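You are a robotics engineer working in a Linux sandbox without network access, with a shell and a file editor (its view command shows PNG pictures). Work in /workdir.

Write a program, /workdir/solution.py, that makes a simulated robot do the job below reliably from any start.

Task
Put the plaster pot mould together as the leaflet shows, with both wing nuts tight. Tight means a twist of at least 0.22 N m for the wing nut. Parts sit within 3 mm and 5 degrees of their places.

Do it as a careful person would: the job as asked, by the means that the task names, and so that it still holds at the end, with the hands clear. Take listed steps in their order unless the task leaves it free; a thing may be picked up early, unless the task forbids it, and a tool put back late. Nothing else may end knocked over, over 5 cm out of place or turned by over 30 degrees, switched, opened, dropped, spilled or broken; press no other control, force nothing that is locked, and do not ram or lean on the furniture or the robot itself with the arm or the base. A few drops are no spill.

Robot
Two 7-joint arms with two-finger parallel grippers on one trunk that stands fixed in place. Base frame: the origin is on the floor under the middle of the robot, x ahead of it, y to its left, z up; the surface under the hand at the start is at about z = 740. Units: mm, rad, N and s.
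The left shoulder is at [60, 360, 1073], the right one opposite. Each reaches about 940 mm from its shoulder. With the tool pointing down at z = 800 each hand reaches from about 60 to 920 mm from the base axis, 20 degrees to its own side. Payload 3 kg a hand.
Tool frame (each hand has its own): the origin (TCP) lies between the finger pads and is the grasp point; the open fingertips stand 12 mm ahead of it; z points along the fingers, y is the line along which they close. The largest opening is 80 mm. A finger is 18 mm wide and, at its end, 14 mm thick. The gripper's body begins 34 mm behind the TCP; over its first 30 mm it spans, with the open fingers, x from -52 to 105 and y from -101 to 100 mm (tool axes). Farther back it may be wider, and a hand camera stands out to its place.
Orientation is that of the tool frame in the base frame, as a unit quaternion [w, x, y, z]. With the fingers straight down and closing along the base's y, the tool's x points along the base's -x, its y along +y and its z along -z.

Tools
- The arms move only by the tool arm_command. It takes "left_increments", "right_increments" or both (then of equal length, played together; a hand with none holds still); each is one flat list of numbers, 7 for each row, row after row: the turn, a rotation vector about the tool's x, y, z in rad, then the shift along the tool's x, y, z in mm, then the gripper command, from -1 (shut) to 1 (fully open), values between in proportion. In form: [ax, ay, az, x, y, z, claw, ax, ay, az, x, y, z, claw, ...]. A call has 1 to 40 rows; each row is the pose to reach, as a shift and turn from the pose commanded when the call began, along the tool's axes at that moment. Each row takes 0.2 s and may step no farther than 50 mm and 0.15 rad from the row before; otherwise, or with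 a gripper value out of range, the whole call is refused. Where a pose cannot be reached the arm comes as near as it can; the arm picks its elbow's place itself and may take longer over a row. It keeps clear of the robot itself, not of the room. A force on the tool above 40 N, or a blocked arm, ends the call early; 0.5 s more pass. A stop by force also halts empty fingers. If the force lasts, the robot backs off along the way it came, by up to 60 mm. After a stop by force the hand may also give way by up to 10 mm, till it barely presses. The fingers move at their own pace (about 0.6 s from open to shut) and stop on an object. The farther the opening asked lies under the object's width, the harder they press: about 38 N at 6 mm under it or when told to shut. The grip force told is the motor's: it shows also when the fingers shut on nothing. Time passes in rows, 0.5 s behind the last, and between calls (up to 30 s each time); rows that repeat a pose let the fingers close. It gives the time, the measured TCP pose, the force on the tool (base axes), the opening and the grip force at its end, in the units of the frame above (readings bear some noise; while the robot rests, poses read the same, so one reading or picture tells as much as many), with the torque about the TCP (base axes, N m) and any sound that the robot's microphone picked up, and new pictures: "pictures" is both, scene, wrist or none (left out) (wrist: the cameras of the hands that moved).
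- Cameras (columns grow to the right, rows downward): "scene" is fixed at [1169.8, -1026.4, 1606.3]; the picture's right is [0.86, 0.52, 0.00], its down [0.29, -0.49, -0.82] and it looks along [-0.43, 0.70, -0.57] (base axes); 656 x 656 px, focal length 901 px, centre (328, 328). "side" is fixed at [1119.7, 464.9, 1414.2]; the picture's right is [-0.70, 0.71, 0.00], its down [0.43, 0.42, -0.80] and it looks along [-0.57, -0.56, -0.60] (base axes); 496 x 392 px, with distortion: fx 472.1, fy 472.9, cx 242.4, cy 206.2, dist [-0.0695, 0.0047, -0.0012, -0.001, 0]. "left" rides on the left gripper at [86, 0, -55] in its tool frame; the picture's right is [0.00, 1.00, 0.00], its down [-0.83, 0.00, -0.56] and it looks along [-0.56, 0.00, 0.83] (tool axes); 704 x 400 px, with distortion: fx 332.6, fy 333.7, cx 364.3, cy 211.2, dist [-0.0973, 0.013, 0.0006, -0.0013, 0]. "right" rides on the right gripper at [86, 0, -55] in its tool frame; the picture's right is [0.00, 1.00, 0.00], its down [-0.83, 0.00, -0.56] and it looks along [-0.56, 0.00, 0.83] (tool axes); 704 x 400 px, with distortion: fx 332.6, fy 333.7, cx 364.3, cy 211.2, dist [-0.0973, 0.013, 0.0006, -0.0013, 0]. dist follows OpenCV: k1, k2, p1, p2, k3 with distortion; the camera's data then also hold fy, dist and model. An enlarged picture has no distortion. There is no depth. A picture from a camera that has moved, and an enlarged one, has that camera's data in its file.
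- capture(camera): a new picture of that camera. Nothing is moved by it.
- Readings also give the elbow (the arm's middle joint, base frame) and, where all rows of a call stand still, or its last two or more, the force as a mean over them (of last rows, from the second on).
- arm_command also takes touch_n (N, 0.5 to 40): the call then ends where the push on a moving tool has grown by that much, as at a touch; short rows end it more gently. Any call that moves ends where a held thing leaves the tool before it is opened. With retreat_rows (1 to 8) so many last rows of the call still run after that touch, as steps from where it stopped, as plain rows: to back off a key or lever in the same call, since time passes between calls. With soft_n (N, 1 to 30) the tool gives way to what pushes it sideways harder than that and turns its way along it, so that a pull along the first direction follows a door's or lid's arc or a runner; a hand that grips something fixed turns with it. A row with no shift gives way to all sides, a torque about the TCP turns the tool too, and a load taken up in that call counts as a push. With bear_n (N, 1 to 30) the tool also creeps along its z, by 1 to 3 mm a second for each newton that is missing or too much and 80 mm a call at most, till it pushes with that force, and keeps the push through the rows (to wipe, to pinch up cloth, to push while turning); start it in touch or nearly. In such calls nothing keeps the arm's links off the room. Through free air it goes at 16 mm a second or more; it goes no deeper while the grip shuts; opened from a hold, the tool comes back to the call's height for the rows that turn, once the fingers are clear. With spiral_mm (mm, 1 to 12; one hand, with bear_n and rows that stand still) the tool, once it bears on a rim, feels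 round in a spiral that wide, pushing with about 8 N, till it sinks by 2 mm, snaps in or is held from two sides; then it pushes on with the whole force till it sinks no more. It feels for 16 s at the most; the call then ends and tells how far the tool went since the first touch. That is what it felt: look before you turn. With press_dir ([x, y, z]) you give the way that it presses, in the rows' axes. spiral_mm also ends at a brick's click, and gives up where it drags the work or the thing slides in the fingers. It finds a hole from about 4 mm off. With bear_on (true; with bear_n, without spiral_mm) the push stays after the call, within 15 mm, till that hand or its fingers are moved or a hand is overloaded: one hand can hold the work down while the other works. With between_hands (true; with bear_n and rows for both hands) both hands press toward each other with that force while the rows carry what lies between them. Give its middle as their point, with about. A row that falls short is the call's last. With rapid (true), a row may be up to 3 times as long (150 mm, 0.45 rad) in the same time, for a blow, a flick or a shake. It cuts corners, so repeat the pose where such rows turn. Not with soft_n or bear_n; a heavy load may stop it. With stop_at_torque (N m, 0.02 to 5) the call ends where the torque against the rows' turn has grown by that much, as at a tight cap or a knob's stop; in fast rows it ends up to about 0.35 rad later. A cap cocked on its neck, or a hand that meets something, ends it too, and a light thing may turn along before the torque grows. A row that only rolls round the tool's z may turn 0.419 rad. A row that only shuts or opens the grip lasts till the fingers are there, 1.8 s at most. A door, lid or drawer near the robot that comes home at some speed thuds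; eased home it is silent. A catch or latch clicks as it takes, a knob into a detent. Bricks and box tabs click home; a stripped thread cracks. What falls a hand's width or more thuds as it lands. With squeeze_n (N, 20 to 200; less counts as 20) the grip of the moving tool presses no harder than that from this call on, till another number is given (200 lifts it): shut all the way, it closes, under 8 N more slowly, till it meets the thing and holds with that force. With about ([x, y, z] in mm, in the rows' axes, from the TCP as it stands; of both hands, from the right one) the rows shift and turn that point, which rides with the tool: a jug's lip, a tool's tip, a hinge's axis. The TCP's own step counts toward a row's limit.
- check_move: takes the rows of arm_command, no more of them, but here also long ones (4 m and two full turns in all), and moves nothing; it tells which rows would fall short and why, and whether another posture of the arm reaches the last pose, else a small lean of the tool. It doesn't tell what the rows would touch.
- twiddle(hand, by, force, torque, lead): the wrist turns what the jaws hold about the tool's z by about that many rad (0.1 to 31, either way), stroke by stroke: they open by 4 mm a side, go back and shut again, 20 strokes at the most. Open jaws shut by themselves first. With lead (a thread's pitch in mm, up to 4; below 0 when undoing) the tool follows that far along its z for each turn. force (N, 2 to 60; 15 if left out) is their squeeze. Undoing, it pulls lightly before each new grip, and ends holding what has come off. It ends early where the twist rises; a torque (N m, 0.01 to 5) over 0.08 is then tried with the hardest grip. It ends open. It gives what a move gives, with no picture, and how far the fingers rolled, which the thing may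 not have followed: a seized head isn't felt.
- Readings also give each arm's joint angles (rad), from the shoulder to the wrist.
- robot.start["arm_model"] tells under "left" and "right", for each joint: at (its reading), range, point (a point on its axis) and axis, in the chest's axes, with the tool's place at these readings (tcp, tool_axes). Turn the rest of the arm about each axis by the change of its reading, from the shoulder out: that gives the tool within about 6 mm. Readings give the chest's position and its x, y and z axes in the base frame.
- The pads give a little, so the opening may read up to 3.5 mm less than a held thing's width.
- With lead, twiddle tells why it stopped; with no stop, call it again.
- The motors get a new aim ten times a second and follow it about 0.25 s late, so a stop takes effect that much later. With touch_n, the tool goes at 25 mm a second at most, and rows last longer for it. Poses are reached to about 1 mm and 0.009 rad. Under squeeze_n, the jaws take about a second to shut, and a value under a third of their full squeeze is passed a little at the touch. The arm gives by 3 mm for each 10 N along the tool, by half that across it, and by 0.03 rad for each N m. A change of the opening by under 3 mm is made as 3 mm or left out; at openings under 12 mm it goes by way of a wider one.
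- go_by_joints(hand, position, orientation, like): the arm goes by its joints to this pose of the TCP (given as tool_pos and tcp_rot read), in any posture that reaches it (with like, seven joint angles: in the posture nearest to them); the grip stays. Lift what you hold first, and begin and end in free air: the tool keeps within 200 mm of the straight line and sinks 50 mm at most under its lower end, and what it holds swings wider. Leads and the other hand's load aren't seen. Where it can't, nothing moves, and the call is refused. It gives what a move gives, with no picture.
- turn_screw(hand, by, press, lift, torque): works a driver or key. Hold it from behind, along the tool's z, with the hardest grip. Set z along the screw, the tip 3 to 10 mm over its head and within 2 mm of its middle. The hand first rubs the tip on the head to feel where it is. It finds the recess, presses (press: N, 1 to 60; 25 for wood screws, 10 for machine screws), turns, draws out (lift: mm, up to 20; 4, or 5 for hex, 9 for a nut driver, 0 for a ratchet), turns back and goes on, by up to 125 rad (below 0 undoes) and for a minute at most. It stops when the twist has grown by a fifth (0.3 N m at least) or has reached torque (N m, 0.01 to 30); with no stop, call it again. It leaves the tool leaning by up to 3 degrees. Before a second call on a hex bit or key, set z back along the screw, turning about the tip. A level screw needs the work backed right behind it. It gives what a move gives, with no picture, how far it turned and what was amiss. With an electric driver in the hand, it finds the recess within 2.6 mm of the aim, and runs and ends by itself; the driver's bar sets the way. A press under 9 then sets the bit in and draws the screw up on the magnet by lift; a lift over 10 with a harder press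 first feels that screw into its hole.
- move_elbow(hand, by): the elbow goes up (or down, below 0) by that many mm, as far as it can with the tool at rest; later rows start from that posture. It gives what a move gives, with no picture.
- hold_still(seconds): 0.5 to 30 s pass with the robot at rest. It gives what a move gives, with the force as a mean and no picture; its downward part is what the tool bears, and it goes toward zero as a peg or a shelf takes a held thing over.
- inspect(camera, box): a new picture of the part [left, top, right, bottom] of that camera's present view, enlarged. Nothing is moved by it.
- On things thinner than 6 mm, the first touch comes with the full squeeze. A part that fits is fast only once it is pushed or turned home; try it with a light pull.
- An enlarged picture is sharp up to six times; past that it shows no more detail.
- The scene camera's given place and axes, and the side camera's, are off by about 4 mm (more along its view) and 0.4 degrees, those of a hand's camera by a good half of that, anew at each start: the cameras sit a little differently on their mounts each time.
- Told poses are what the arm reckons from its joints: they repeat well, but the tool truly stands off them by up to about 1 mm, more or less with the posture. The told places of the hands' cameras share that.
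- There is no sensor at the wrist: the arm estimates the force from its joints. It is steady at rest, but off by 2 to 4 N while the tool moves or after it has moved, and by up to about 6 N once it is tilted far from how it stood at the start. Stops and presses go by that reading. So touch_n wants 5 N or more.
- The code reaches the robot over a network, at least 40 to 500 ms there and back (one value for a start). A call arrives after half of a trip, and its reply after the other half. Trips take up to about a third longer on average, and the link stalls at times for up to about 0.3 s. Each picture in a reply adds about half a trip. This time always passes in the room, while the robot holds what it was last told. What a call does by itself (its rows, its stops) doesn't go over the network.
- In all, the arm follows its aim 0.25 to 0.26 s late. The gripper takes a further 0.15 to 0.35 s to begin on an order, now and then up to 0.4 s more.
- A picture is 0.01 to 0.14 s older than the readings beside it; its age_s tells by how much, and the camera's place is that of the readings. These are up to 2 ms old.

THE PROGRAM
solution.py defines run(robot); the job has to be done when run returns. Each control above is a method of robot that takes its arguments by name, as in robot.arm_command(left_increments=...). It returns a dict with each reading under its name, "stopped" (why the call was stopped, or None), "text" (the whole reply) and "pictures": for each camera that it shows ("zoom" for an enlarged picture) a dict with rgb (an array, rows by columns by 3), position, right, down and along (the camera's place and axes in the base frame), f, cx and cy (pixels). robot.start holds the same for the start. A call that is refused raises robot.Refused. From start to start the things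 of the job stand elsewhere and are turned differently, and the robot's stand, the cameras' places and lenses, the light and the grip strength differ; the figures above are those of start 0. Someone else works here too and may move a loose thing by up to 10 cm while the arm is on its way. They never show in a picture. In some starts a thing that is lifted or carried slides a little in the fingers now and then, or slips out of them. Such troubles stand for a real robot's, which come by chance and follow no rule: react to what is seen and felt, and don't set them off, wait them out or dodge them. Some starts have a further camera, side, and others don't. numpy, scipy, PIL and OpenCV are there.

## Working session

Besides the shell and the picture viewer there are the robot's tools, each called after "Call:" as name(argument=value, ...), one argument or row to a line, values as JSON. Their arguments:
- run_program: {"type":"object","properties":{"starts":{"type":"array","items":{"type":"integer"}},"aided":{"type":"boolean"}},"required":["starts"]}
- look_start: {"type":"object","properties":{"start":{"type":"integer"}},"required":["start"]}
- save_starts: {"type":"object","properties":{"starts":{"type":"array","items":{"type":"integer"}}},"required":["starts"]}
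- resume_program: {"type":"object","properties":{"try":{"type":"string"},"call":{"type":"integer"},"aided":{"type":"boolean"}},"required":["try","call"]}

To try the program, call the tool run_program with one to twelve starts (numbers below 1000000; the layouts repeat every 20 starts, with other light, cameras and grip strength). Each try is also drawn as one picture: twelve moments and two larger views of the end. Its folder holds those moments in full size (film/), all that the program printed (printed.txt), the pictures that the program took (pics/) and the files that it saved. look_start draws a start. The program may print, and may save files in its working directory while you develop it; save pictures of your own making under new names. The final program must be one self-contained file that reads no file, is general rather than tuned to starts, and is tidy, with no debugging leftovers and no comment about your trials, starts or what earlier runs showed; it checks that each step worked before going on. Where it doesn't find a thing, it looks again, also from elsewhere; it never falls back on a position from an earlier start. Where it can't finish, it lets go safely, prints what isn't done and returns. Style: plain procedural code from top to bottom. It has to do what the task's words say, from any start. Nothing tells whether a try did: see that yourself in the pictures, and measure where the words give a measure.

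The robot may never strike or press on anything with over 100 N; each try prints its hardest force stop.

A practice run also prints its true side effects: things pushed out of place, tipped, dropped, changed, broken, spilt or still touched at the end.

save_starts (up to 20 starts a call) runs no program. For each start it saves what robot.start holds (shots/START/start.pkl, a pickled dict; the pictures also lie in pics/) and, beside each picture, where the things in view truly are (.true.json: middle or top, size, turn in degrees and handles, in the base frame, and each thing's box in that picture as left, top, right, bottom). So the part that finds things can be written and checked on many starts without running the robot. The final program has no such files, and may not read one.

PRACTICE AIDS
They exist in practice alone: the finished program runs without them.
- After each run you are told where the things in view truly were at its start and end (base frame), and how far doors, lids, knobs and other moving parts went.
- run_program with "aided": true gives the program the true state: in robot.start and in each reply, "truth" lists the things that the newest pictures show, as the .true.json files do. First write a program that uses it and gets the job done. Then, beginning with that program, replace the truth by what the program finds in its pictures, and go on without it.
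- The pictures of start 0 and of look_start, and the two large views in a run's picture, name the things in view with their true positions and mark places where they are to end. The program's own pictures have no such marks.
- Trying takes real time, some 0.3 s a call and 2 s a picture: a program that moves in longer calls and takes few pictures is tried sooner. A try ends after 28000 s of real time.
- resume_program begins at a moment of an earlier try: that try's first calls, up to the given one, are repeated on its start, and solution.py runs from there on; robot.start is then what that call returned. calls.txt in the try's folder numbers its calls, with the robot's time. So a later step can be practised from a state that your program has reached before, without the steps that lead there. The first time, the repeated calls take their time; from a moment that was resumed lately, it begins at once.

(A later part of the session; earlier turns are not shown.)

```bash
cd /workdir && cat src/30_robot.py src/35_map.py
```

```text
# ---------------------------------------------------------------- the robot

HANDS = ("left", "right")
DOWN = np.diag([-1.0, 1, -1, 1])
cell = {}


class Setback(Exception):
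    """A step didn't go as planned; it can be tried again after a fresh look."""


class Unfinished(Exception):
    """The job can't be finished."""


def call(control, **arguments):
    """Runs one of the robot's controls and keeps its readings."""
    reply = getattr(cell["robot"], control)(**arguments)
    cell["readings"].update(reply)
    return reply


def tool_pose(hand):
    w, x, y, z = cell["readings"][hand + "_tcp_rot"]
    pose = shift(cell["readings"][hand + "_tool_pos"])
    pose[:3, :3] = Rotation.from_quat([x, y, z, w]).as_matrix()
    return pose


def opening_of(hand):
    return cell["readings"][hand + "_finger_gap"]


def force_on(hand):
    return np.array(cell["readings"][hand + "_wrist_force"])


def aim_of(hand):
    """The pose that the arm is trying to hold; the tool comes to rest a few tenths of a millimetre off it."""
    return cell["aim"][hand]


def update_aim(hand, poses, stopped):
    """After a move through these poses, weighs where the tool was sent against where it is."""
    here, goal = tool_pose(hand), poses[-1]
    far, off = (np.linalg.norm(pose[:3, 3] - goal[:3, 3]) for pose in (aim_of(hand), here))
    steady = not stopped and far < 60 and (off < 1.5 or angle_between(aim_of(hand), goal) > 0.5)
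    cell["aim"][hand] = between(goal, here, 0.35) if steady else here


def rows_through(hand, poses, openings):
    """The rows that lead from where the tool is through these poses."""
    steps = [inverse(aim_of(hand)) @ pose for pose in poses]
    return [float(n) for step, opening in zip(steps, openings)
            for n in (*rotation_of(step), *step[:3, 3], np.clip(opening / 40 - 1, -1, 1))]


def follow_load(hand):
    """Lets the part that a hand holds go where the hand is, as long as the fingers still feel it."""
    load = cell["load"]
    load["pose"] = tool_pose(hand) @ cell["grasp"]
    if opening_of(hand) < cell["move"]["width"] - 6:
        cell["load"] = None
        load["pose"] = standing(load["kind"], 0 * X, [*middle_of(load)[:2], TABLE], 0)
        raise Setback(f"the {load['kind']} slipped out of the fingers")


def play(hand, poses, openings=None, **options):
    """Takes the tool through the poses, one to a row, with an opening for each or the grip left as it is.

    Gives the reason for a stop, if there was one.
    """
    openings = [cell["opening"][hand]] * len(poses) if openings is None else openings
    cell["opening"][hand] = openings[-1]
    for first in range(0, len(poses), 40):
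        rows = rows_through(hand, poses[first:first + 40], openings[first:first + 40])
        stopped = call("arm_command", **{hand + "_increments": rows}, **options)["stopped"]
        update_aim(hand, poses[first:first + 40], stopped)
        if cell["load"]:
            follow_load(hand)
        if stopped:
            return stopped
    return None


def straight(start, goal, step=30.0, turn_step=0.12):
    """Poses on the straight way from start to goal, no farther apart than the steps."""
    change = inverse(start) @ goal
    count = int(np.ceil(max(np.linalg.norm(change[:3, 3]) / step, np.linalg.norm(rotation_of(change)) / turn_step, 1e-3)))
    return [between(start, goal, (i + 1) / count) for i in range(count)]


def glide(hand, goal, step=30.0, rest=1, **options):
    return play(hand, straight(aim_of(hand), goal, step) + [goal] * rest, **options)


def rolled(start, angle, step=0.4):
    """Poses that turn the tool about its own z."""
    count = int(np.ceil(abs(angle) / step + 1e-6))
    return [start @ turn(Z * angle * (i + 1) / count) for i in range(count)]


def settle_at(hand, goal):
    """Goes to a pose close by and takes out what the arm is left off it."""
    for _ in range(3):
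        if glide(hand, goal, step=12):
            raise Setback("the hand met something on its way")
        off = goal[:3, 3] - tool_pose(hand)[:3, 3]
        if np.linalg.norm(off * [1, 1, 0.3]) < 0.55 and angle_between(tool_pose(hand), goal) < 0.008:
            break


def press_to(hand, goal, force=7.0, step=3.0):
    """Moves gently till the goal or a touch. Gives how far short of the goal the tool is."""
    for _ in range(5):
        before = tool_pose(hand)
        stopped = glide(hand, goal, step, touch_n=force)
        if not stopped or np.linalg.norm(tool_pose(hand)[:3, 3] - before[:3, 3]) < 1.0:
            break
    return np.linalg.norm(tool_pose(hand)[:3, 3] - goal[:3, 3])


def set_opening(hand, opening):
    play(hand, [aim_of(hand)] * 2, [opening] * 2)


def take_view(hand, points, margin=4.0):
    """An enlarged picture from the hand's camera that shows these points; None if they are out of its sight."""
    lens = cell["robot"].start["pictures"][hand]
    height, width = lens["rgb"].shape[:2]
    tool = tool_pose(hand)
    camera = tool @ cell["mount"][hand]
    local = carry(inverse(camera), points)
    local = local[local[:, 2] > 15]
    if not len(local):
        return None
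    flat = np.clip(local[:, :2] / local[:, 2:], -1.3, 1.3)
    k1, k2 = lens.get("dist", (0, 0))[:2]
    square = (flat ** 2).sum(1, keepdims=True)
    pixels = [lens["cx"], lens["cy"]] + lens["f"] * flat * (1 + k1 * square + k2 * square ** 2)
    border = margin * lens["f"] / np.median(local[:, 2])
    low, high = np.maximum(pixels.min(0) - border, 0), np.minimum(pixels.max(0) + border, [width, height])
    if (high - low < 8).any():
        return None
    half = np.array([width, height]) / 2 * max(1 / 6, *((high - low) / [width, height]))
    middle = np.clip((low + high) / 2, half, [width, height] - half)
    reply = call("inspect", camera=hand, box=[float(n) for n in (*(middle - half), *(middle + half))])
    view = make_view(reply["pictures"]["zoom"], camera)
    view.update(hand=hand, blinds=fingers_at(tool, opening_of(hand)))
    return view


def told_mount(hand):
    """The camera's pose in the tool frame as the robot tells it at the start."""
    lens = cell["robot"].start["pictures"][hand]
    camera = shift(lens["position"])
    camera[:3, :3] = Rotation.from_matrix(np.column_stack([lens["right"], lens["down"], lens["along"]])).as_matrix()
    return inverse(tool_pose(hand)) @ camera


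def calibrate_camera(hand):
    """Finds how the camera really sits on the hand from where it sees the open fingers. Tells whether it could."""
    tool = tool_pose(hand)
    views = [take_view(hand, carry(tool, box((-9, 9), (k * 40, k * 55), (-5, 12))), margin=6) for k in BOTH]
    for view in views:
        view["camera"], view["blinds"] = cell["mount"][hand], []
    edges = make_wire([[(x, k * (opening_of(hand) / 2 + y), z) for x, y, z in line] for k in BOTH for line in FINGER_EDGES])
    fits = [fit(edges, shift(offset), views, 2.0, spread=(3, 3, 3, 0.003, 0.003, 0.003), prior=np.eye(4))
            for offset in box(*[range(-6, 7, 2)] * 3)]
    seen, quality = max(fits, key=lambda result: result[1])
    if quality > 0.65:
        cell["mount"][hand] = inverse(seen) @ cell["mount"][hand]
    note("calibrate", q=quality, off=seen[:3, 3])
    return quality > 0.65


# ---------------------------------------------------------------- the map of heights

TABLE = 740.0
MAP_CORNER, MAP_SIZE = np.array([150, -900]), np.array([1000, 1800])
MARGINS = (1, 2, 4, 7, 12)


def tops_of(thing):
    """The map's cells, a millimetre each, that a thing covers, and the height of its top in each."""
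    if thing.get("mapped") is not thing["pose"]:
        model, back = MODELS[thing["kind"]], inverse(thing["pose"])
        corners = carry(thing["pose"], model["corners"])[:, :2] - MAP_CORNER
        low, high = (np.clip(ends, 0, MAP_SIZE).astype(int) for ends in (corners.min(0), corners.max(0) + 2))
        cells = np.mgrid[low[0]:high[0], low[1]:high[1]].reshape(2, -1).T
        above = carry(back, np.column_stack([cells + MAP_CORNER, np.full(len(cells), 1100.0)]))
        enter, leave = spans_of(model, above, -back[:3, 2])
        depth = np.where(leave > enter, enter, 1e3)[:, :model["solids"]].min(1)
        for cut in range(enter.shape[1] - 1, model["solids"] - 1, -1):
            depth = np.where((enter[:, cut] < depth + 0.1) & (leave[:, cut] > depth), leave[:, cut], depth)
        depth[depth > np.where(leave > enter, leave, 0)[:, :model["solids"]].max(1) - 0.1] = 1e3
        thing.update(mapped=thing["pose"], cells=tuple(cells.T), tops=1100.0 - depth)
    return thing["cells"], thing["tops"]


def heights_of(things):
    """The height in each cell of the table with these things and the clutter on it."""
    heights = cell["clutter"].copy()
    for thing in things:
        cells, tops = tops_of(thing)
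        heights[cells] = np.maximum(heights[cells], tops)
    return heights


def height_maps(without=None):
    """For each margin the height of the highest thing within that margin of each cell."""
    heights = heights_of([thing for thing in cell["things"] if thing is not without])
    maps = {0: heights}
    for margin in range(1, MARGINS[-1] + 1):
        heights = cv2.dilate(heights, cv2.getStructuringElement((cv2.MORPH_RECT, cv2.MORPH_CROSS)[margin % 2], (3, 3)))
        if margin in MARGINS:
            maps[margin] = heights
    return maps


def cells_under(points):
    return tuple((points[..., k] - np.float32(MAP_CORNER[k] - 0.5)).astype(np.int32).clip(0, MAP_SIZE[k] - 1) for k in range(2))


def gaps_under(points, maps, margins):
    """For each margin and each set of points: how high the set is above the map at the least."""
    rows, columns = cells_under(points)
    index = rows * int(MAP_SIZE[1]) + columns
    return np.array([(points[..., 2] - maps[margin].ravel()[index]).min(-1) for margin in margins])


def spread_over(poses, points):
    """The points as each of many poses carries them."""
    poses = poses.astype(np.float32)
    return points.astype(np.float32) @ poses[:, :3, :3].transpose(0, 2, 1) + poses[:, None, :3, 3]


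def finger_points(tools, openings):
    one = FINGER["skin"]
    apart = (tools[:, :3, 1] * np.reshape(openings, (-1, 1)) / 2).astype(np.float32)[:, None]
    return np.hstack([spread_over(tools, one) + apart, spread_over(tools, one * [-1, -1, 1]) - apart])


# ---------------------------------------------------------------- what the arms can do

SHOULDERS = {"left": np.array([60.0, 360, 1073]), "right": np.array([60.0, -360, 1073])}
HANDED = {"left": 1, "right": -1}
UPPER_ARM, FOREARM, CRANK, ROLL_MIDDLE = 327.0, 393.0, 0.21, -0.785
ARM_RING = lathe([(62, 0), (44, -44), (1, -62)], sides=8)


def across(vectors, axes):
    """The directions of vectors once their share along the axes is taken out."""
    return unit(vectors - axes * (vectors * axes).sum(-1, keepdims=True))


def postures_for(hand, tools):
    """About how the arm stands at each tool pose with its elbow up.

    Gives where the wrist and the elbow are, how far the arm is stretched, how far the tool is bent in from the forearm,
    how far the last joint is from the middle of its range, and how much a sideways lean of the tool adds to that.
    """
    along = tools[:, :3, 2]
    behind = tools[:, :3, 3] - 207 * along
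    outward = unit((behind - SHOULDERS[hand]) * [1, 1, 0])
    wrists = behind - 88 * across(outward, along)
    stretch = np.linalg.norm(SHOULDERS[hand] - wrists, axis=1)
    toward = unit(SHOULDERS[hand] - wrists)
    rise = np.arccos(np.clip((stretch ** 2 + FOREARM ** 2 - UPPER_ARM ** 2) / (2 * stretch * FOREARM), -1, 1))
    elbows = wrists + FOREARM * (toward * np.cos(rise)[:, None] + across(Z, toward) * np.sin(rise)[:, None])
    bend = np.arccos(toward[:, 2]) - rise - CRANK - np.arctan2((along * outward).sum(1), -along[:, 2])
    yaws = yaw_of(tools @ DOWN) - np.arctan2(outward[:, 1], outward[:, 0])
    return {"wrist": wrists, "elbow": elbows, "stretch": stretch, "bend": bend,
            "roll": wrapped(HANDED[hand] * yaws - ROLL_MIDDLE),
            "twist": 0.8 * HANDED[hand] * np.arctan2(np.cross(outward, along)[:, 2], bend.clip(0) + 0.1)}


def arm_points(hand, tools):
    """Points on the underside of the wrist and the forearm."""
    arm = postures_for(hand, tools)
    middles = np.linspace(arm["wrist"], arm["elbow"], 12, axis=1)
    return (middles[:, :, None] + ARM_RING).reshape(len(tools), -1, 3).astype(np.float32)


def rolls_for(hand, tools):
    return postures_for(hand, np.array(tools))["roll"]


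def effort_of(hand, tools):
    """How awkward each tool pose is for the arm; infinite where it is out of reach."""
    effort, steep = np.full(len(tools), np.inf), tools[:, 2, 2] < -np.cos(1.2)
    arm, lean = postures_for(hand, tools[steep]), np.arccos(np.minimum(-tools[steep, 2, 2], 1))
    stretch, bend, roll = arm["stretch"], arm["bend"], np.abs(arm["roll"] + arm["twist"])
    strains = [lean / 0.6, (lean - 0.85) / 0.15, (stretch - 640) / 40, (roll - 1.5) / 0.7, -bend / 0.15, arm["twist"] ** 2]
    possible = (stretch < 708) & (stretch > 280) & (roll < 2.6) & (np.abs(arm["roll"]) < 2.6) & (bend > -0.35)
    effort[steep] = np.where(possible, stretch / 700 + np.square(np.clip(strains, 0, None)).sum(0), np.inf)
    return effort


def crowding_of(hand, tools, widths, maps, slack=4.5):
    """How near the hand comes to other things at each tool pose and above it; infinite where it would touch."""
    crowding = np.zeros(len(tools))
    for first in range(0, len(tools), 200):
        some = slice(first, first + 200)
        fingers = np.hstack([finger_points(tools[some], widths[some] + 2 * gap) for gap in (0.5, slack)])
        body = np.hstack([spread_over(tools[some], HAND["skin"]), arm_points(hand, tools[some])])
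        tight = np.vstack([gaps_under(fingers, maps, (1, 2, 4)) < np.array([[0.8], [1.2], [1.6]]),
                           gaps_under(body, maps, (4, 7, 12)) < np.array([[4], [7], [12]])])
        crowding[some] = np.where(tight[0] | tight[3], np.inf, np.array([0, 2.0, 1.0, 0, 2.0, 1.0]) @ tight)
    return crowding


def sweep(hand, start, goal, step=35.0, turn_step=0.13):
    """Poses from start to goal in a straight line, turning the way round that the wrist allows."""
    ends = np.array([start, goal])
    reach = ends[:, :2, 3] - SHOULDERS[hand][:2]
    roughly = np.arctan2(reach[:, 1], reach[:, 0]) + HANDED[hand] * (rolls_for(hand, ends) + ROLL_MIDDLE)
    yaws = roughly + wrapped(yaw_of(ends @ DOWN) - roughly)
    tilts = np.array([turn_onto(-Z, end[:3, 2]) for end in ends])
    turning = abs(yaws[1] - yaws[0]) + np.linalg.norm(tilts[1] - tilts[0])
    count = int(np.ceil(max(np.linalg.norm(goal[:3, 3] - start[:3, 3]) / step, turning / turn_step, 1)))
    shares = [np.array([1 - share, share]) for share in np.linspace(0, 1, count + 1)]
    return np.array([shift(both @ ends[:, :3, 3]) @ turn(both @ tilts) @ turn(Z * (both @ yaws)) @ DOWN for both in shares])


def lifts_for(hand, tools, opening, load, maps):
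    """How far each tool pose must be raised for the hand and its load to pass well over everything."""
    points = [spread_over(tools, HAND["skin"]), arm_points(hand, tools), finger_points(tools, opening)]
    if load is not None:
        points.append(spread_over(tools, load))
    return (cell["headroom"] - gaps_under(np.hstack(points), maps, (12,))[0]).clip(0)


def route(hand, start, goal, opening, load, maps):
    """Poses that go straight up from start, and poses that go on over everything and straight down to goal."""
    ends = np.array([start, goal])
    ends[:, 2, 3] += lifts_for(hand, ends, opening, load, maps)
    way = sweep(hand, *ends)
    fine = np.array([between(a, b, share) for a, b in zip(way, way[1:]) for share in (0, 0.33, 0.67)])
    lifts = lifts_for(hand, fine, opening, load, maps)
    way[:, 2, 3] = np.maximum(way[:, 2, 3], (fine[:, 2, 3] + lifts)[lifts > 0].max(initial=0))
    return straight(start, way[0]), [*way[1:], *straight(way[-1], goal), goal]


def within_reach(hand, tools):
    """Asks the robot whether the hand can come down to each of these poses in turn."""
    make_way(hand)
    way = [aim_of(hand)]
    for tool in tools:
        over = shift(Z * 100) @ tool
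        way += [*sweep(hand, way[-1], over, 200, 0.7)[1:], tool, over]
    try:
        reply = cell["robot"].check_move(**{hand + "_increments": rows_through(hand, way[1:-1], [80] * len(way))})
    except cell["robot"].Refused:
        return False
    return hand + " hand would fall short" not in reply
```

```bash
cd /workdir && cat src/37_search.py src/40_plan.py
```

```text
# ---------------------------------------------------------------- searching the pictures

# Each kind's colour against the table's, as logarithms of red/green, blue/green and green, and how much it varies.
PLASTER, BOARD = ((0.19, -0.19, 0.45), (0.08, 0.08, 0.25)), ((0.32, -0.41, 0.22), (0.06, 0.07, 0.22))
TINTS = {"table": ((0, 0, 0), (0.09, 0.09, 0.6)), "floor": ((0.3, -0.3, -1.1), (0.2, 0.2, 0.4)),
         "leaflet": ((0.2, -0.2, 0.2), (0.08, 0.08, 0.5)),
         "block board": BOARD, "rail board": BOARD, "base": ((0.42, -0.4, -0.2), (0.06, 0.08, 0.2)),
         "plate": ((-0.33, -0.48, 0.1), (0.14, 0.12, 0.4)), "foot": PLASTER, "side": PLASTER,
         "pin": ((0.35, -0.8, 0.05), (0.15, 0.18, 0.6)), "nut": ((0.14, -0.14, -0.2), (0.12, 0.13, 0.5))}
CONTRARY = {"leaflet": {"table": 2, "floor": 2}, "block board": {"base": 1}, "rail board": {"base": 1, "plate": 1}}

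# The turns from upright in which each kind can come to rest, the likeliest first.
QUARTER = np.pi / 2
RESTS = {"foot": [0 * X, X * QUARTER, Y * QUARTER], "pin": [0 * X, Y * QUARTER, Y * np.pi],
         "side": [0 * X, X * QUARTER, -X * QUARTER, Y * QUARTER, -Y * QUARTER],
         "nut": [0 * X, X * 1.69, X * 2.11, Y * 0.87, X * np.pi]}

# Further turns in which a nut is found: lying with one wing tip down, or leaning on an edge.
SLUMPS = {"nut": [rotation_of(turn(X * 1.69) @ turn(Z * k * 0.24)) for k in BOTH]
                 + [turn(Z * heading)[:3, 0] * 0.55 for heading in (0, 0.8, -0.8)]}


def table_tint(views):
    """The table's colour as one camera sees it."""
    tints = np.vstack([view["tint"][::8, ::8].reshape(-1, 3) for view in views])
    blueness = tints[:, 1] - tints[:, 0]
    return np.median(tints[blueness > np.percentile(blueness, 35)], axis=0)


def resemblance(view, kind):
    """For each pixel how like a kind's its colour is, from 0 to 1."""
    mean, spread = np.array(TINTS[kind], np.float32)
    alike = np.exp(-0.5 * np.square((view["tint"] - cell["tint"][view["hand"]] - mean) / spread).sum(2))
    return np.maximum(alike, (view["smooth"].min(2) > 235) & (TINTS[kind] is PLASTER))


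def covered(view, things, border=0):
    """The pixels at which these things are to be seen."""
    mask = np.zeros(view["size"][::-1], np.uint8)
    for thing in things:
        for solid in MODELS[thing["kind"]]["pieces"]:
            corners = pixels_of(view, carry(thing["pose"], solid)).clip(-3e4, 3e4).astype(np.int32)
            cv2.fillConvexPoly(mask, cv2.convexHull(corners), 1)
    return cv2.dilate(mask, np.ones((2 * border + 1,) * 2, np.uint8)) > 0


def traits_of(view, kind, blur, known):
    """For each pixel: the direction of the edges near it as a doubled angle, how well its colour suits the kind, and 1."""
    across, down = (cv2.Sobel(view["smooth"], cv2.CV_32F, *order, scale=1 / 8) for order in ((1, 0), (0, 1)))
    xx, yy, xy = (across ** 2).sum(2), (down ** 2).sum(2), (across * down).sum(2)
    colour = resemblance(view, kind)
    if kind == "nut":
        colour *= 2 * cv2.GaussianBlur((xx + yy) / (xx + yy + 100), (0, 0), 2)
    for other, weight in CONTRARY.get(kind, {}).items():
        colour -= weight * resemblance(view, other)
    traits = np.dstack([(xx - yy) / (xx + yy + 50), 2 * xy / (xx + yy + 50), colour.clip(-2, 1)]).astype(np.float32)
    traits[covered(view, known, 2)] = 0, 0, -2 * (kind == "leaflet")
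    sigma = blur * view["f"] / (view["camera"][2, 3] - TABLE)
    traits = cv2.GaussianBlur(traits, (0, 0), sigma) * [0.6 * sigma + 0.5, 0.6 * sigma + 0.5, 1]
    return np.dstack([traits, np.ones(colour.shape)]).astype(np.float32)


def sample(view, image, points):
    """The image's values where rows of points show, zero where they don't, and their pixels."""
    lens = np.column_stack([np.eye(3, 2) * view["f"], [*view["middle"], 1]])
    pixels = cv2.perspectiveTransform(np.ascontiguousarray(points, np.float32), lens @ inverse(view["camera"])[:3])
    return cv2.remap(image, pixels, None, cv2.INTER_NEAREST), pixels


def template_of(kind, rest):
    """Points on a resting thing: on the edges it shows from above, just ahead along them, in its colour, not in its colour."""
    pose = standing(kind, rest, [600, 0, TABLE], 0)
    above = {"camera": shift([600, 0, 3000]) @ DOWN, "f": 2260, "middle": np.full(2, 500), "size": np.full(2, 1000), "blinds": []}
    points, _, normals, lengths = edges_in_view(MODELS[kind], pose, above, most=2000)
    chosen = np.searchsorted(np.cumsum(lengths), (np.arange(64) + 0.5) * lengths.sum() / 64)
    groups = [points[chosen], points[chosen] + np.column_stack([normals[chosen, ::-1], np.zeros(64)])]
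    heights = np.full(MAP_SIZE, TABLE)
    cells, tops = tops_of({"kind": kind, "pose": pose})
    heights[cells] = np.maximum(tops, TABLE)
    apart = cv2.distanceTransform((heights == TABLE).astype(np.uint8), cv2.DIST_L2, 3)
    raised = (heights > TABLE + BOARD_TOP + 1) & ("board" in kind)
    for region in ((apart == 0) & ~raised, raised | ((apart > 7) & (apart < 9))):
        spots = np.column_stack([np.argwhere(region) + MAP_CORNER, heights[region]])
        groups.append(spots[np.random.default_rng(0).choice(len(spots), 32)])
    return carry(inverse(pose), np.vstack(groups))


def agreement(poses, template, views, traits):
    """How well the views bear out each pose of a template."""
    points = spread_over(poses, template)
    flat = np.ptp(points[0, :, 2]) < 29
    sums = np.zeros((len(poses), 128, 2), np.float32)
    for view, image in zip(views, traits):
        near = np.flatnonzero(sample(view, image, points[:, :64:8])[0][..., 3].any(1))
        if len(near):
            values, pixels = sample(view, image, points[near])
            x, y = (pixels[:, 64:128, k] - pixels[:, :64, k] for k in range(2))
            along = (values[:, :64, 0] * (y * y - x * x) - values[:, :64, 1] * 2 * x * y) / (x * x + y * y + 1e-6)
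            values[:, 64:128, 2], values[:, 64:128, 3] = along.clip(-0.2, 1), values[:, :64, 3]
            sums[near] += values[:, 64:, 2:]
    return sum(weight * part[..., 0].mean(1) / (part[..., 1].mean(1) + 0.4)
               for weight, part in zip((1, 0.7, -0.7 * flat), np.split(sums, (64, 96), axis=1)))


def likely_spots(kind, views, traits, ground, around, within, step):
    """The spots on the table, a step apart, at which the colours speak most for a thing of the kind."""
    radius = MODELS[kind]["radius"]
    spots = np.stack(np.meshgrid(*(np.arange(-far, far, step) + middle for middle, far in zip(around, within))), -1)
    levels = ground[cells_under(spots)]
    points = np.dstack([spots, levels + min(MODELS[kind]["centre"][2], 15)]).astype(np.float32)
    sums = sum(sample(view, image, points)[0] for view, image in zip(views, traits))
    free = (levels < TABLE + 120) & (cell["clutter"][cells_under(spots)] == TABLE)
    suits, edged = (ndimage.gaussian_filter(free * image / (sums[..., 3] + 0.3), 0.33 * radius / step)
                    for image in (sums[..., 2].clip(0), np.hypot(sums[..., 0], sums[..., 1])))
    if kind in PLACES:
        suits *= (0.1 + edged) * suits / (ndimage.maximum_filter(suits, int(2 * radius / step)) + 1e-6)
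    return spots.reshape(-1, 2)[np.argsort(-suits, axis=None)[:900]]


def search(kind, views, known, around=(660, 0), within=(380, 620), tries=8):
    """Poses in which the views show a thing of a kind, apart from the known things; the most credible first."""
    model, loose = MODELS[kind], kind in PLACES
    step = 2.2 + model["radius"] / 22
    ground = heights_of([thing for thing in known if thing["kind"] not in PLACES or "place" in thing])
    hiding = [thing for thing in known if not loose or thing["kind"] in (*PLACES, "leaflet")]
    if kind == "leaflet":
        views = [dict(view, smooth=np.dstack([60 * resemblance(view, "table")] * 3)) for view in views]
    traits = [traits_of(view, kind, 0.45 * step, hiding) for view in views]
    spots = likely_spots(kind, views, traits, ground, around, within, step)
    under = model["skin"][::len(model["skin"]) // 80]
    count = int(2.5 * model["radius"] / step) * 2
    poses, scores, templates = [], [], []
    for rank, rest in enumerate(RESTS.get(kind, [0 * X]) + SLUMPS.get(kind, [])):
        template, doubt = template_of(kind, rest), 0.04 * rank if rank < 5 else 0.08
        for yaw in np.arange(count) * 2 * np.pi / count:
            batch = np.tile(standing(kind, rest, np.zeros(3), yaw), (len(spots), 1, 1))
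            batch[:, :2, 3] += spots
            points = spread_over(batch, under)
            beneath = ground[cells_under(0.8 * points + 0.2 * points.mean(1, keepdims=True))]
            batch[:, 2, 3] += (beneath - points[..., 2]).max(1).clip(TABLE) if loose else TABLE
            poses.append(batch)
            scores.append(agreement(batch, template, views, traits) - doubt)
            templates += [(template, doubt)] * len(spots)
    poses, scores, found = np.vstack(poses), np.concatenate(scores), []
    middles = spread_over(poses, model["centre"][None])[:, 0]
    if kind == "leaflet":
        turned_away = (poses[:, :2, 1] * (middles[:, :2] - around)).sum(1) < 0
        scores[turned_away] = -1
    for _ in range(tries):
        best = scores.argmax()
        thing = {"kind": kind, "pose": poses[best]}
        showing = [view for view in views if inside(view, pixels_of(view, outline_of(thing))).any()]
        template, doubt = templates[best]
        pose, quality = fit(model, poses[best], showing, step, neighbours_of(thing, known), LOOSE if loose else STANDING)
        if not loose:
            slid = np.array([pose @ shift([x, y, 0]) for x in range(-80, 81, 8) for y in range(-80, 81, 8)])
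            pose, quality = fit(model, slid[agreement(slid, template, views, traits).argmax()], showing, 8,
                                neighbours_of(thing, known), STANDING)
        found.append((quality + agreement(pose[None], template, views, traits)[0] - doubt, pose))
        near = np.linalg.norm(middles - middles[best], axis=1) < 0.5 * model["radius"] + 5
        twins = np.array(spins_of(poses[best], SPINS[kind]))[:, :3, :3]
        scores[near] -= 0.04
        scores[np.flatnonzero(near)[np.einsum("nij,kij->nk", poses[near, :3, :3], twins).max(1) > 2.5]] = -1
    return sorted(found, key=lambda result: -result[0])


def map_clutter(views):
    """Marks where the views show neither the table nor a known thing as a heap to keep clear of."""
    spots = np.moveaxis(np.mgrid[:MAP_SIZE[0]:2, :MAP_SIZE[1]:2], 0, 2) + MAP_CORNER
    points = np.dstack([spots, np.full(spots.shape[:2], TABLE)]).astype(np.float32)
    warmth = np.full(spots.shape[:2], np.nan)
    for view in views:
        tint = view["tint"] - cell["tint"][view["hand"]]
        values = sample(view, np.float32(tint[..., 0] - tint[..., 1]) * ~covered(view, cell["things"], 6), points)[0]
        warmth = np.fmin(warmth, np.where(values == 0, np.nan, values))
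    labels, count = ndimage.label(ndimage.binary_opening(warmth > 0.25, np.ones((11, 11))))
    heaps = np.isin(labels, 1 + np.flatnonzero(ndimage.mean(np.nan_to_num(warmth), labels, np.arange(count) + 1) > 0.42))
    depth = ndimage.distance_transform_edt(np.kron(ndimage.binary_fill_holes(heaps), np.ones((2, 2))))
    cell["clutter"] = (TABLE + np.minimum(12 + depth, 60) * (depth > 0)).astype(np.float32)


# ---------------------------------------------------------------- planning grips

FINGER_TIP, WING_SPAN = 12.3, 42.6

# Where the fingers may hold each kind: the point between them, the line along which they close, the width there,
# how far the fingertips may reach past the point, and what speaks against the place.
HOLDS = {
    "foot": [((x, 0, 13), Y, 58, (4, 8), (x / 45) ** 2) for x in range(-45, 46, 15)]
            + [((k * 28, y, 11), Z, 22, (4, 8), 0.5) for k in BOTH for y in (-14, 0, 14)],
    "pin": [((0, 0, 21), Y, 12, (-1, 0, 3, 6), 0)],
    "side": [((0, 14.5, 34), Y, 29, (4, 8), 0)]
            + [((k * CAVITY_X, 21.75, 36), Y, 14.5, (4,), 1.5) for k in BOTH]
            + [((k * 49, 14.5, z), Y, 29, (4, 8), 2.0) for k in BOTH for z in (20, 32)]
            + [((k * 30, y, 23), Z, 46, (4, 8), 0.5) for k in BOTH for y in (12, 21)],
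    "plate": [((x, 0, 6), Y, 58, (1, 3.8), (x / 25) ** 2) for x in range(-30, 31, 15)],
    "nut": [((0, 0, 5.5), Y, 19, (3.2,), 0), ((0, 0, 12.5), X, WING_SPAN, (1.5, 3.5, 5.5), 0.5),
            ((0, 0, 7.5), Z, 15, (-2, 1, 4), 3.0)],
}

# The turns from upright in which a part may be stood on the table between two grips,
# and the leans from which it rocks back upright when it is let go.
STANDS = {"foot": [0 * X, Y * QUARTER], "pin": [0 * X, Y * QUARTER], "side": [0 * X, Y * QUARTER, -Y * QUARTER],
          "plate": [0 * X], "nut": [0 * X, X * 1.69]}
ROCKS = {"nut": [X * 0.3, Y * 0.3, X * 0.55, Y * 0.55]}
GOAL, START = -1, -2


def gap_between(model, points):
    near = points[((points > model["low"] - 3) & (points < model["high"] + 3)).all(1)]
    return distance_to(model, near).min(initial=3.0)


def grips_on(kind):
    """All tool poses, in a part's own frame, that hold it with the pads alone; with their widths and costs."""
    if kind not in cell["grips"]:
        model, grips = MODELS[kind], []
        for point, closing, width, bites, cost in HOLDS[kind]:
            for angle in np.arange(48) * np.pi / 24:
                along = turn(closing * angle)[:3, :3] @ (X if closing[2] else -Z)
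                for way, bite in ((way, bite) for way in BOTH for bite in bites):
                    tool = shift(point - (FINGER_TIP - bite) * along)
                    tool[:3, :3] = np.column_stack([np.cross(way * closing, along), way * closing, along])
                    fingers = np.vstack([finger_points(tool[None], width + gap)[0] for gap in (1, 9)])
                    if gap_between(model, fingers) > 0 and gap_between(model, carry(tool, HAND["skin"])) > 2.9:
                        grips.append((tool, width, cost + 0.2 * (max(bites) - bite)))
        cell["grips"][kind] = [np.array(column) for column in zip(*grips)]
    return cell["grips"][kind]


def spins_of(pose, count):
    return [pose @ turn(Z * 2 * np.pi * k / count) for k in range(count)]


def likenesses(kind, pose):
    """The poses in which a part can't be told from one in this pose."""
    if kind == "pin":
        level = np.arctan2(pose[2, 1], pose[2, 0])
        return spins_of(pose @ turn(Z * level), 24 if lean_of(pose) < 0.5 else 2)
    return spins_of(pose, 1 if kind == "side" else 2)


def standing(kind, turned, place, yaw):
    """The pose of a part that is turned from upright and stands with its middle over a place."""
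    pose = turn(Z * yaw) @ turn(turned) @ shift(-MODELS[kind]["centre"])
    return shift(place - Z * carry(pose, MODELS[kind]["corners"])[:, 2].min()) @ pose


def levelled(kind, pose):
    """The nearest pose with the same middle in which a part could rest on level ground."""
    rests = [turn(rest) for rest in RESTS.get(kind, [0 * X])]
    turns = [turn_onto(like[:3, :3] @ rest[2, :3], Z) for like in likenesses(kind, pose) for rest in rests]
    return turn_about(carry(pose, MODELS[kind]["centre"]), min(turns, key=np.linalg.norm)) @ pose


def free_places(thing, maps):
    """Level places on the table or a board with room for a part and the hand round it, well spread out."""
    kernel = np.ones((2 * int(MODELS[thing["kind"]]["radius"]) + 25,) * 2, np.uint8)
    highest, lowest = cv2.dilate(maps[0], kernel), cv2.erode(maps[0], kernel)
    room = ndimage.distance_transform_edt(maps[0] < TABLE + BOARD_TOP + 5)
    spots = np.mgrid[450:801:10, -420:421:10].reshape(2, -1).T
    cells = cells_under(spots)
    level = (highest[cells] - lowest[cells] < 1.5) & (highest[cells] < TABLE + BOARD_TOP + 3)
    worth = room[cells].clip(0, 110) - 0.25 * np.linalg.norm(spots - (middle_of(thing)[:2] + [600, 0]) / 2, axis=1)
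    places = []
    for spot in np.column_stack([spots, maps[0][cells]])[level][np.argsort(-worth[level])]:
        if len(places) < 8 and all(np.linalg.norm(spot - place) > 90 for place in places):
            places.append(spot)
    return places


def stations_of(thing, goals, maps):
    """The poses in which a part may be taken up, let go on its way, and left for good.

    Each comes with what speaks against it, and with START, GOAL or the number of the pose that the part settles in.
    """
    kind = thing["kind"]
    stations = [(start, 12 * angle_between(pose, start), START)
                for pose in likenesses(kind, thing["pose"]) for start in (pose, levelled(kind, pose))]
    for place in free_places(thing, maps):
        for yaw in np.arange(12) * np.pi / 6:
            upright = len(stations)
            for k, turned in enumerate(STANDS[kind] + ROCKS.get(kind, [])):
                stations.append((standing(kind, turned, place, yaw), 3.5 + 0.7 * k, upright + k * (k < len(STANDS[kind]))))
    return [np.array(column) for column in zip(*stations, *((goal, 0, GOAL) for goal in goals))]


def cheapest_way(costs, settled):
    """Up to three moves, each as hand, station, next station and grip, that take a part to a goal at least cost."""
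    onward, stages, way = np.full(len(settled), np.inf), [], []
    for _ in range(3):
        leaving = costs + np.select([settled == START, settled == GOAL], [np.inf, 0], onward[settled])[:, None]
        taking = costs + leaving.min(1, keepdims=True)
        onward = taking.min((0, 2))
        stages.append((taking, leaving))
    station = np.where(settled == START, onward, np.inf).argmin()
    while station != GOAL and np.isfinite(onward[station]):
        taking, leaving = stages.pop()
        side, grip = np.unravel_index(taking[:, station].argmin(), taking[:, station].shape)
        way.append((side, station, leaving[side, :, grip].argmin(), grip))
        station = settled[way[-1][2]]
    return way


def sight_blocked(hand, tools, point, maps):
    """For each tool pose whether something stands between the hand's camera and a point."""
    rays = np.linspace((tools @ cell["mount"][hand])[:, :3, 3], point, 50, axis=1)[:, :40]
    return gaps_under(rays, maps, (4,))[0] < 0


def plan_move(thing, goals):
    """The best move that takes a part to one of its goals, or on toward them; None if there is none."""
    maps = height_maps(without=thing)
    grips, widths, grip_costs = grips_on(thing["kind"])
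    poses, drawbacks, settled = stations_of(thing, goals, maps)
    tools = poses[:, None] @ grips
    costs = np.array([effort_of(hand, tools.reshape(-1, 4, 4)).reshape(len(poses), -1) + 0.4 * (hand != cell["busy"])
                      for hand in HANDS]) + drawbacks[:, None] + grip_costs / 2
    if thing["kind"] == "nut":
        costs[:, -len(goals):, (grips[:, 2, 2] > -0.999) | (widths > 20)] = np.inf
    checked = set()
    while way := cheapest_way(costs, settled):
        unchecked = {(move[0], station) for move in way for station in move[1:3]} - checked
        checked |= unchecked
        for side, station in unchecked:
            some = np.flatnonzero(np.isfinite(costs[side, station]))
            costs[side, station, some] += crowding_of(HANDS[side], tools[station, some], widths[some], maps)
            if thing["kind"] == "pin":
                costs[side, station, some] += 2 * sight_blocked(HANDS[side], tools[station, some], poses[station, :3, 3] + 15 * Z, maps)
        if not unchecked:
            side, start, end, grip = way[0]
            if not within_reach(HANDS[side], tools[[start], grip]):
                costs[side, start, grip] = np.inf
            elif not within_reach(HANDS[side], tools[[start, end], grip]):
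                costs[side, end, grip] = np.inf
            else:
                return {"hand": HANDS[side], "start": poses[start], "end": poses[end], "grip": grips[grip],
                        "width": widths[grip], "final": len(way) == 1}
    return None


def plan_drag(thing):
    """The hand, tool pose, width and shift with which to drag a part into the open; None if there are none.

    A small part is pinched anyhow; a large one, for which the width is 0, goes under the tips of the shut fingers.
    """
    maps, skin = height_maps(without=thing), carry(thing["pose"], MODELS[thing["kind"]]["skin"])
    ground, small = skin[:, 2].min(), MODELS[thing["kind"]]["radius"] < 30
    room = ndimage.distance_transform_edt(maps[0] < ground + 4).clip(0, 70)
    ways = np.array([turn(Z * heading)[:3, 0] * length for heading in np.arange(16) * np.pi / 8 for length in (35, 70)])
    swept = skin + ways[:, None, None] * np.array([0.3, 0.6, 1])[:, None, None]
    worth = (room[cells_under(swept)].mean(2) - 50 * (gaps_under(swept, maps, (0,))[0] < -4)).sum(1)
    way = ways[(worth - 0.5 * np.linalg.norm((middle_of(thing) + ways)[:, :2] - [600, 0], axis=1)).argmax()]
    tools, widths, drawbacks = [], [], []
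    for yaw, pitch, offset in box(np.arange(24) * np.pi / 12, (-0.45, -0.2, 0, 0.25, 0.5, 0.8), range(-18, 19, 6)):
        local = carry(turn(-Z * yaw), skin - middle_of(thing))
        if (np.abs(local[:, 0] - offset) < 5).any():
            tool = turn(Z * yaw) @ shift(X * offset) @ DOWN @ turn(Y * pitch) @ shift(-Z * 8)
            height = (ground + 1.5 if small else skin[:, 2].max()) - carry(tool, FINGER["corners"])[:, 2].min()
            tools.append(shift([*middle_of(thing)[:2], height]) @ tool)
            widths.append(2 * np.abs(local[:, 1]).max() * small)
            drawbacks.append(abs(offset) / 3)
    tools, widths = np.array(tools), np.array(widths)
    costs = np.array([effort_of(hand, tools) + drawbacks + crowding_of(hand, tools, widths, maps)
                      + crowding_of(hand, shift(way + 2 * Z) @ tools, widths, maps) for hand in HANDS])
    for side, best in zip(*np.unravel_index(np.argsort(costs, axis=None)[:8], costs.shape)):
        if np.isfinite(costs[side, best]) and within_reach(HANDS[side], [tools[best]]):
            return HANDS[side], tools[best], widths[best], way
    return None
```

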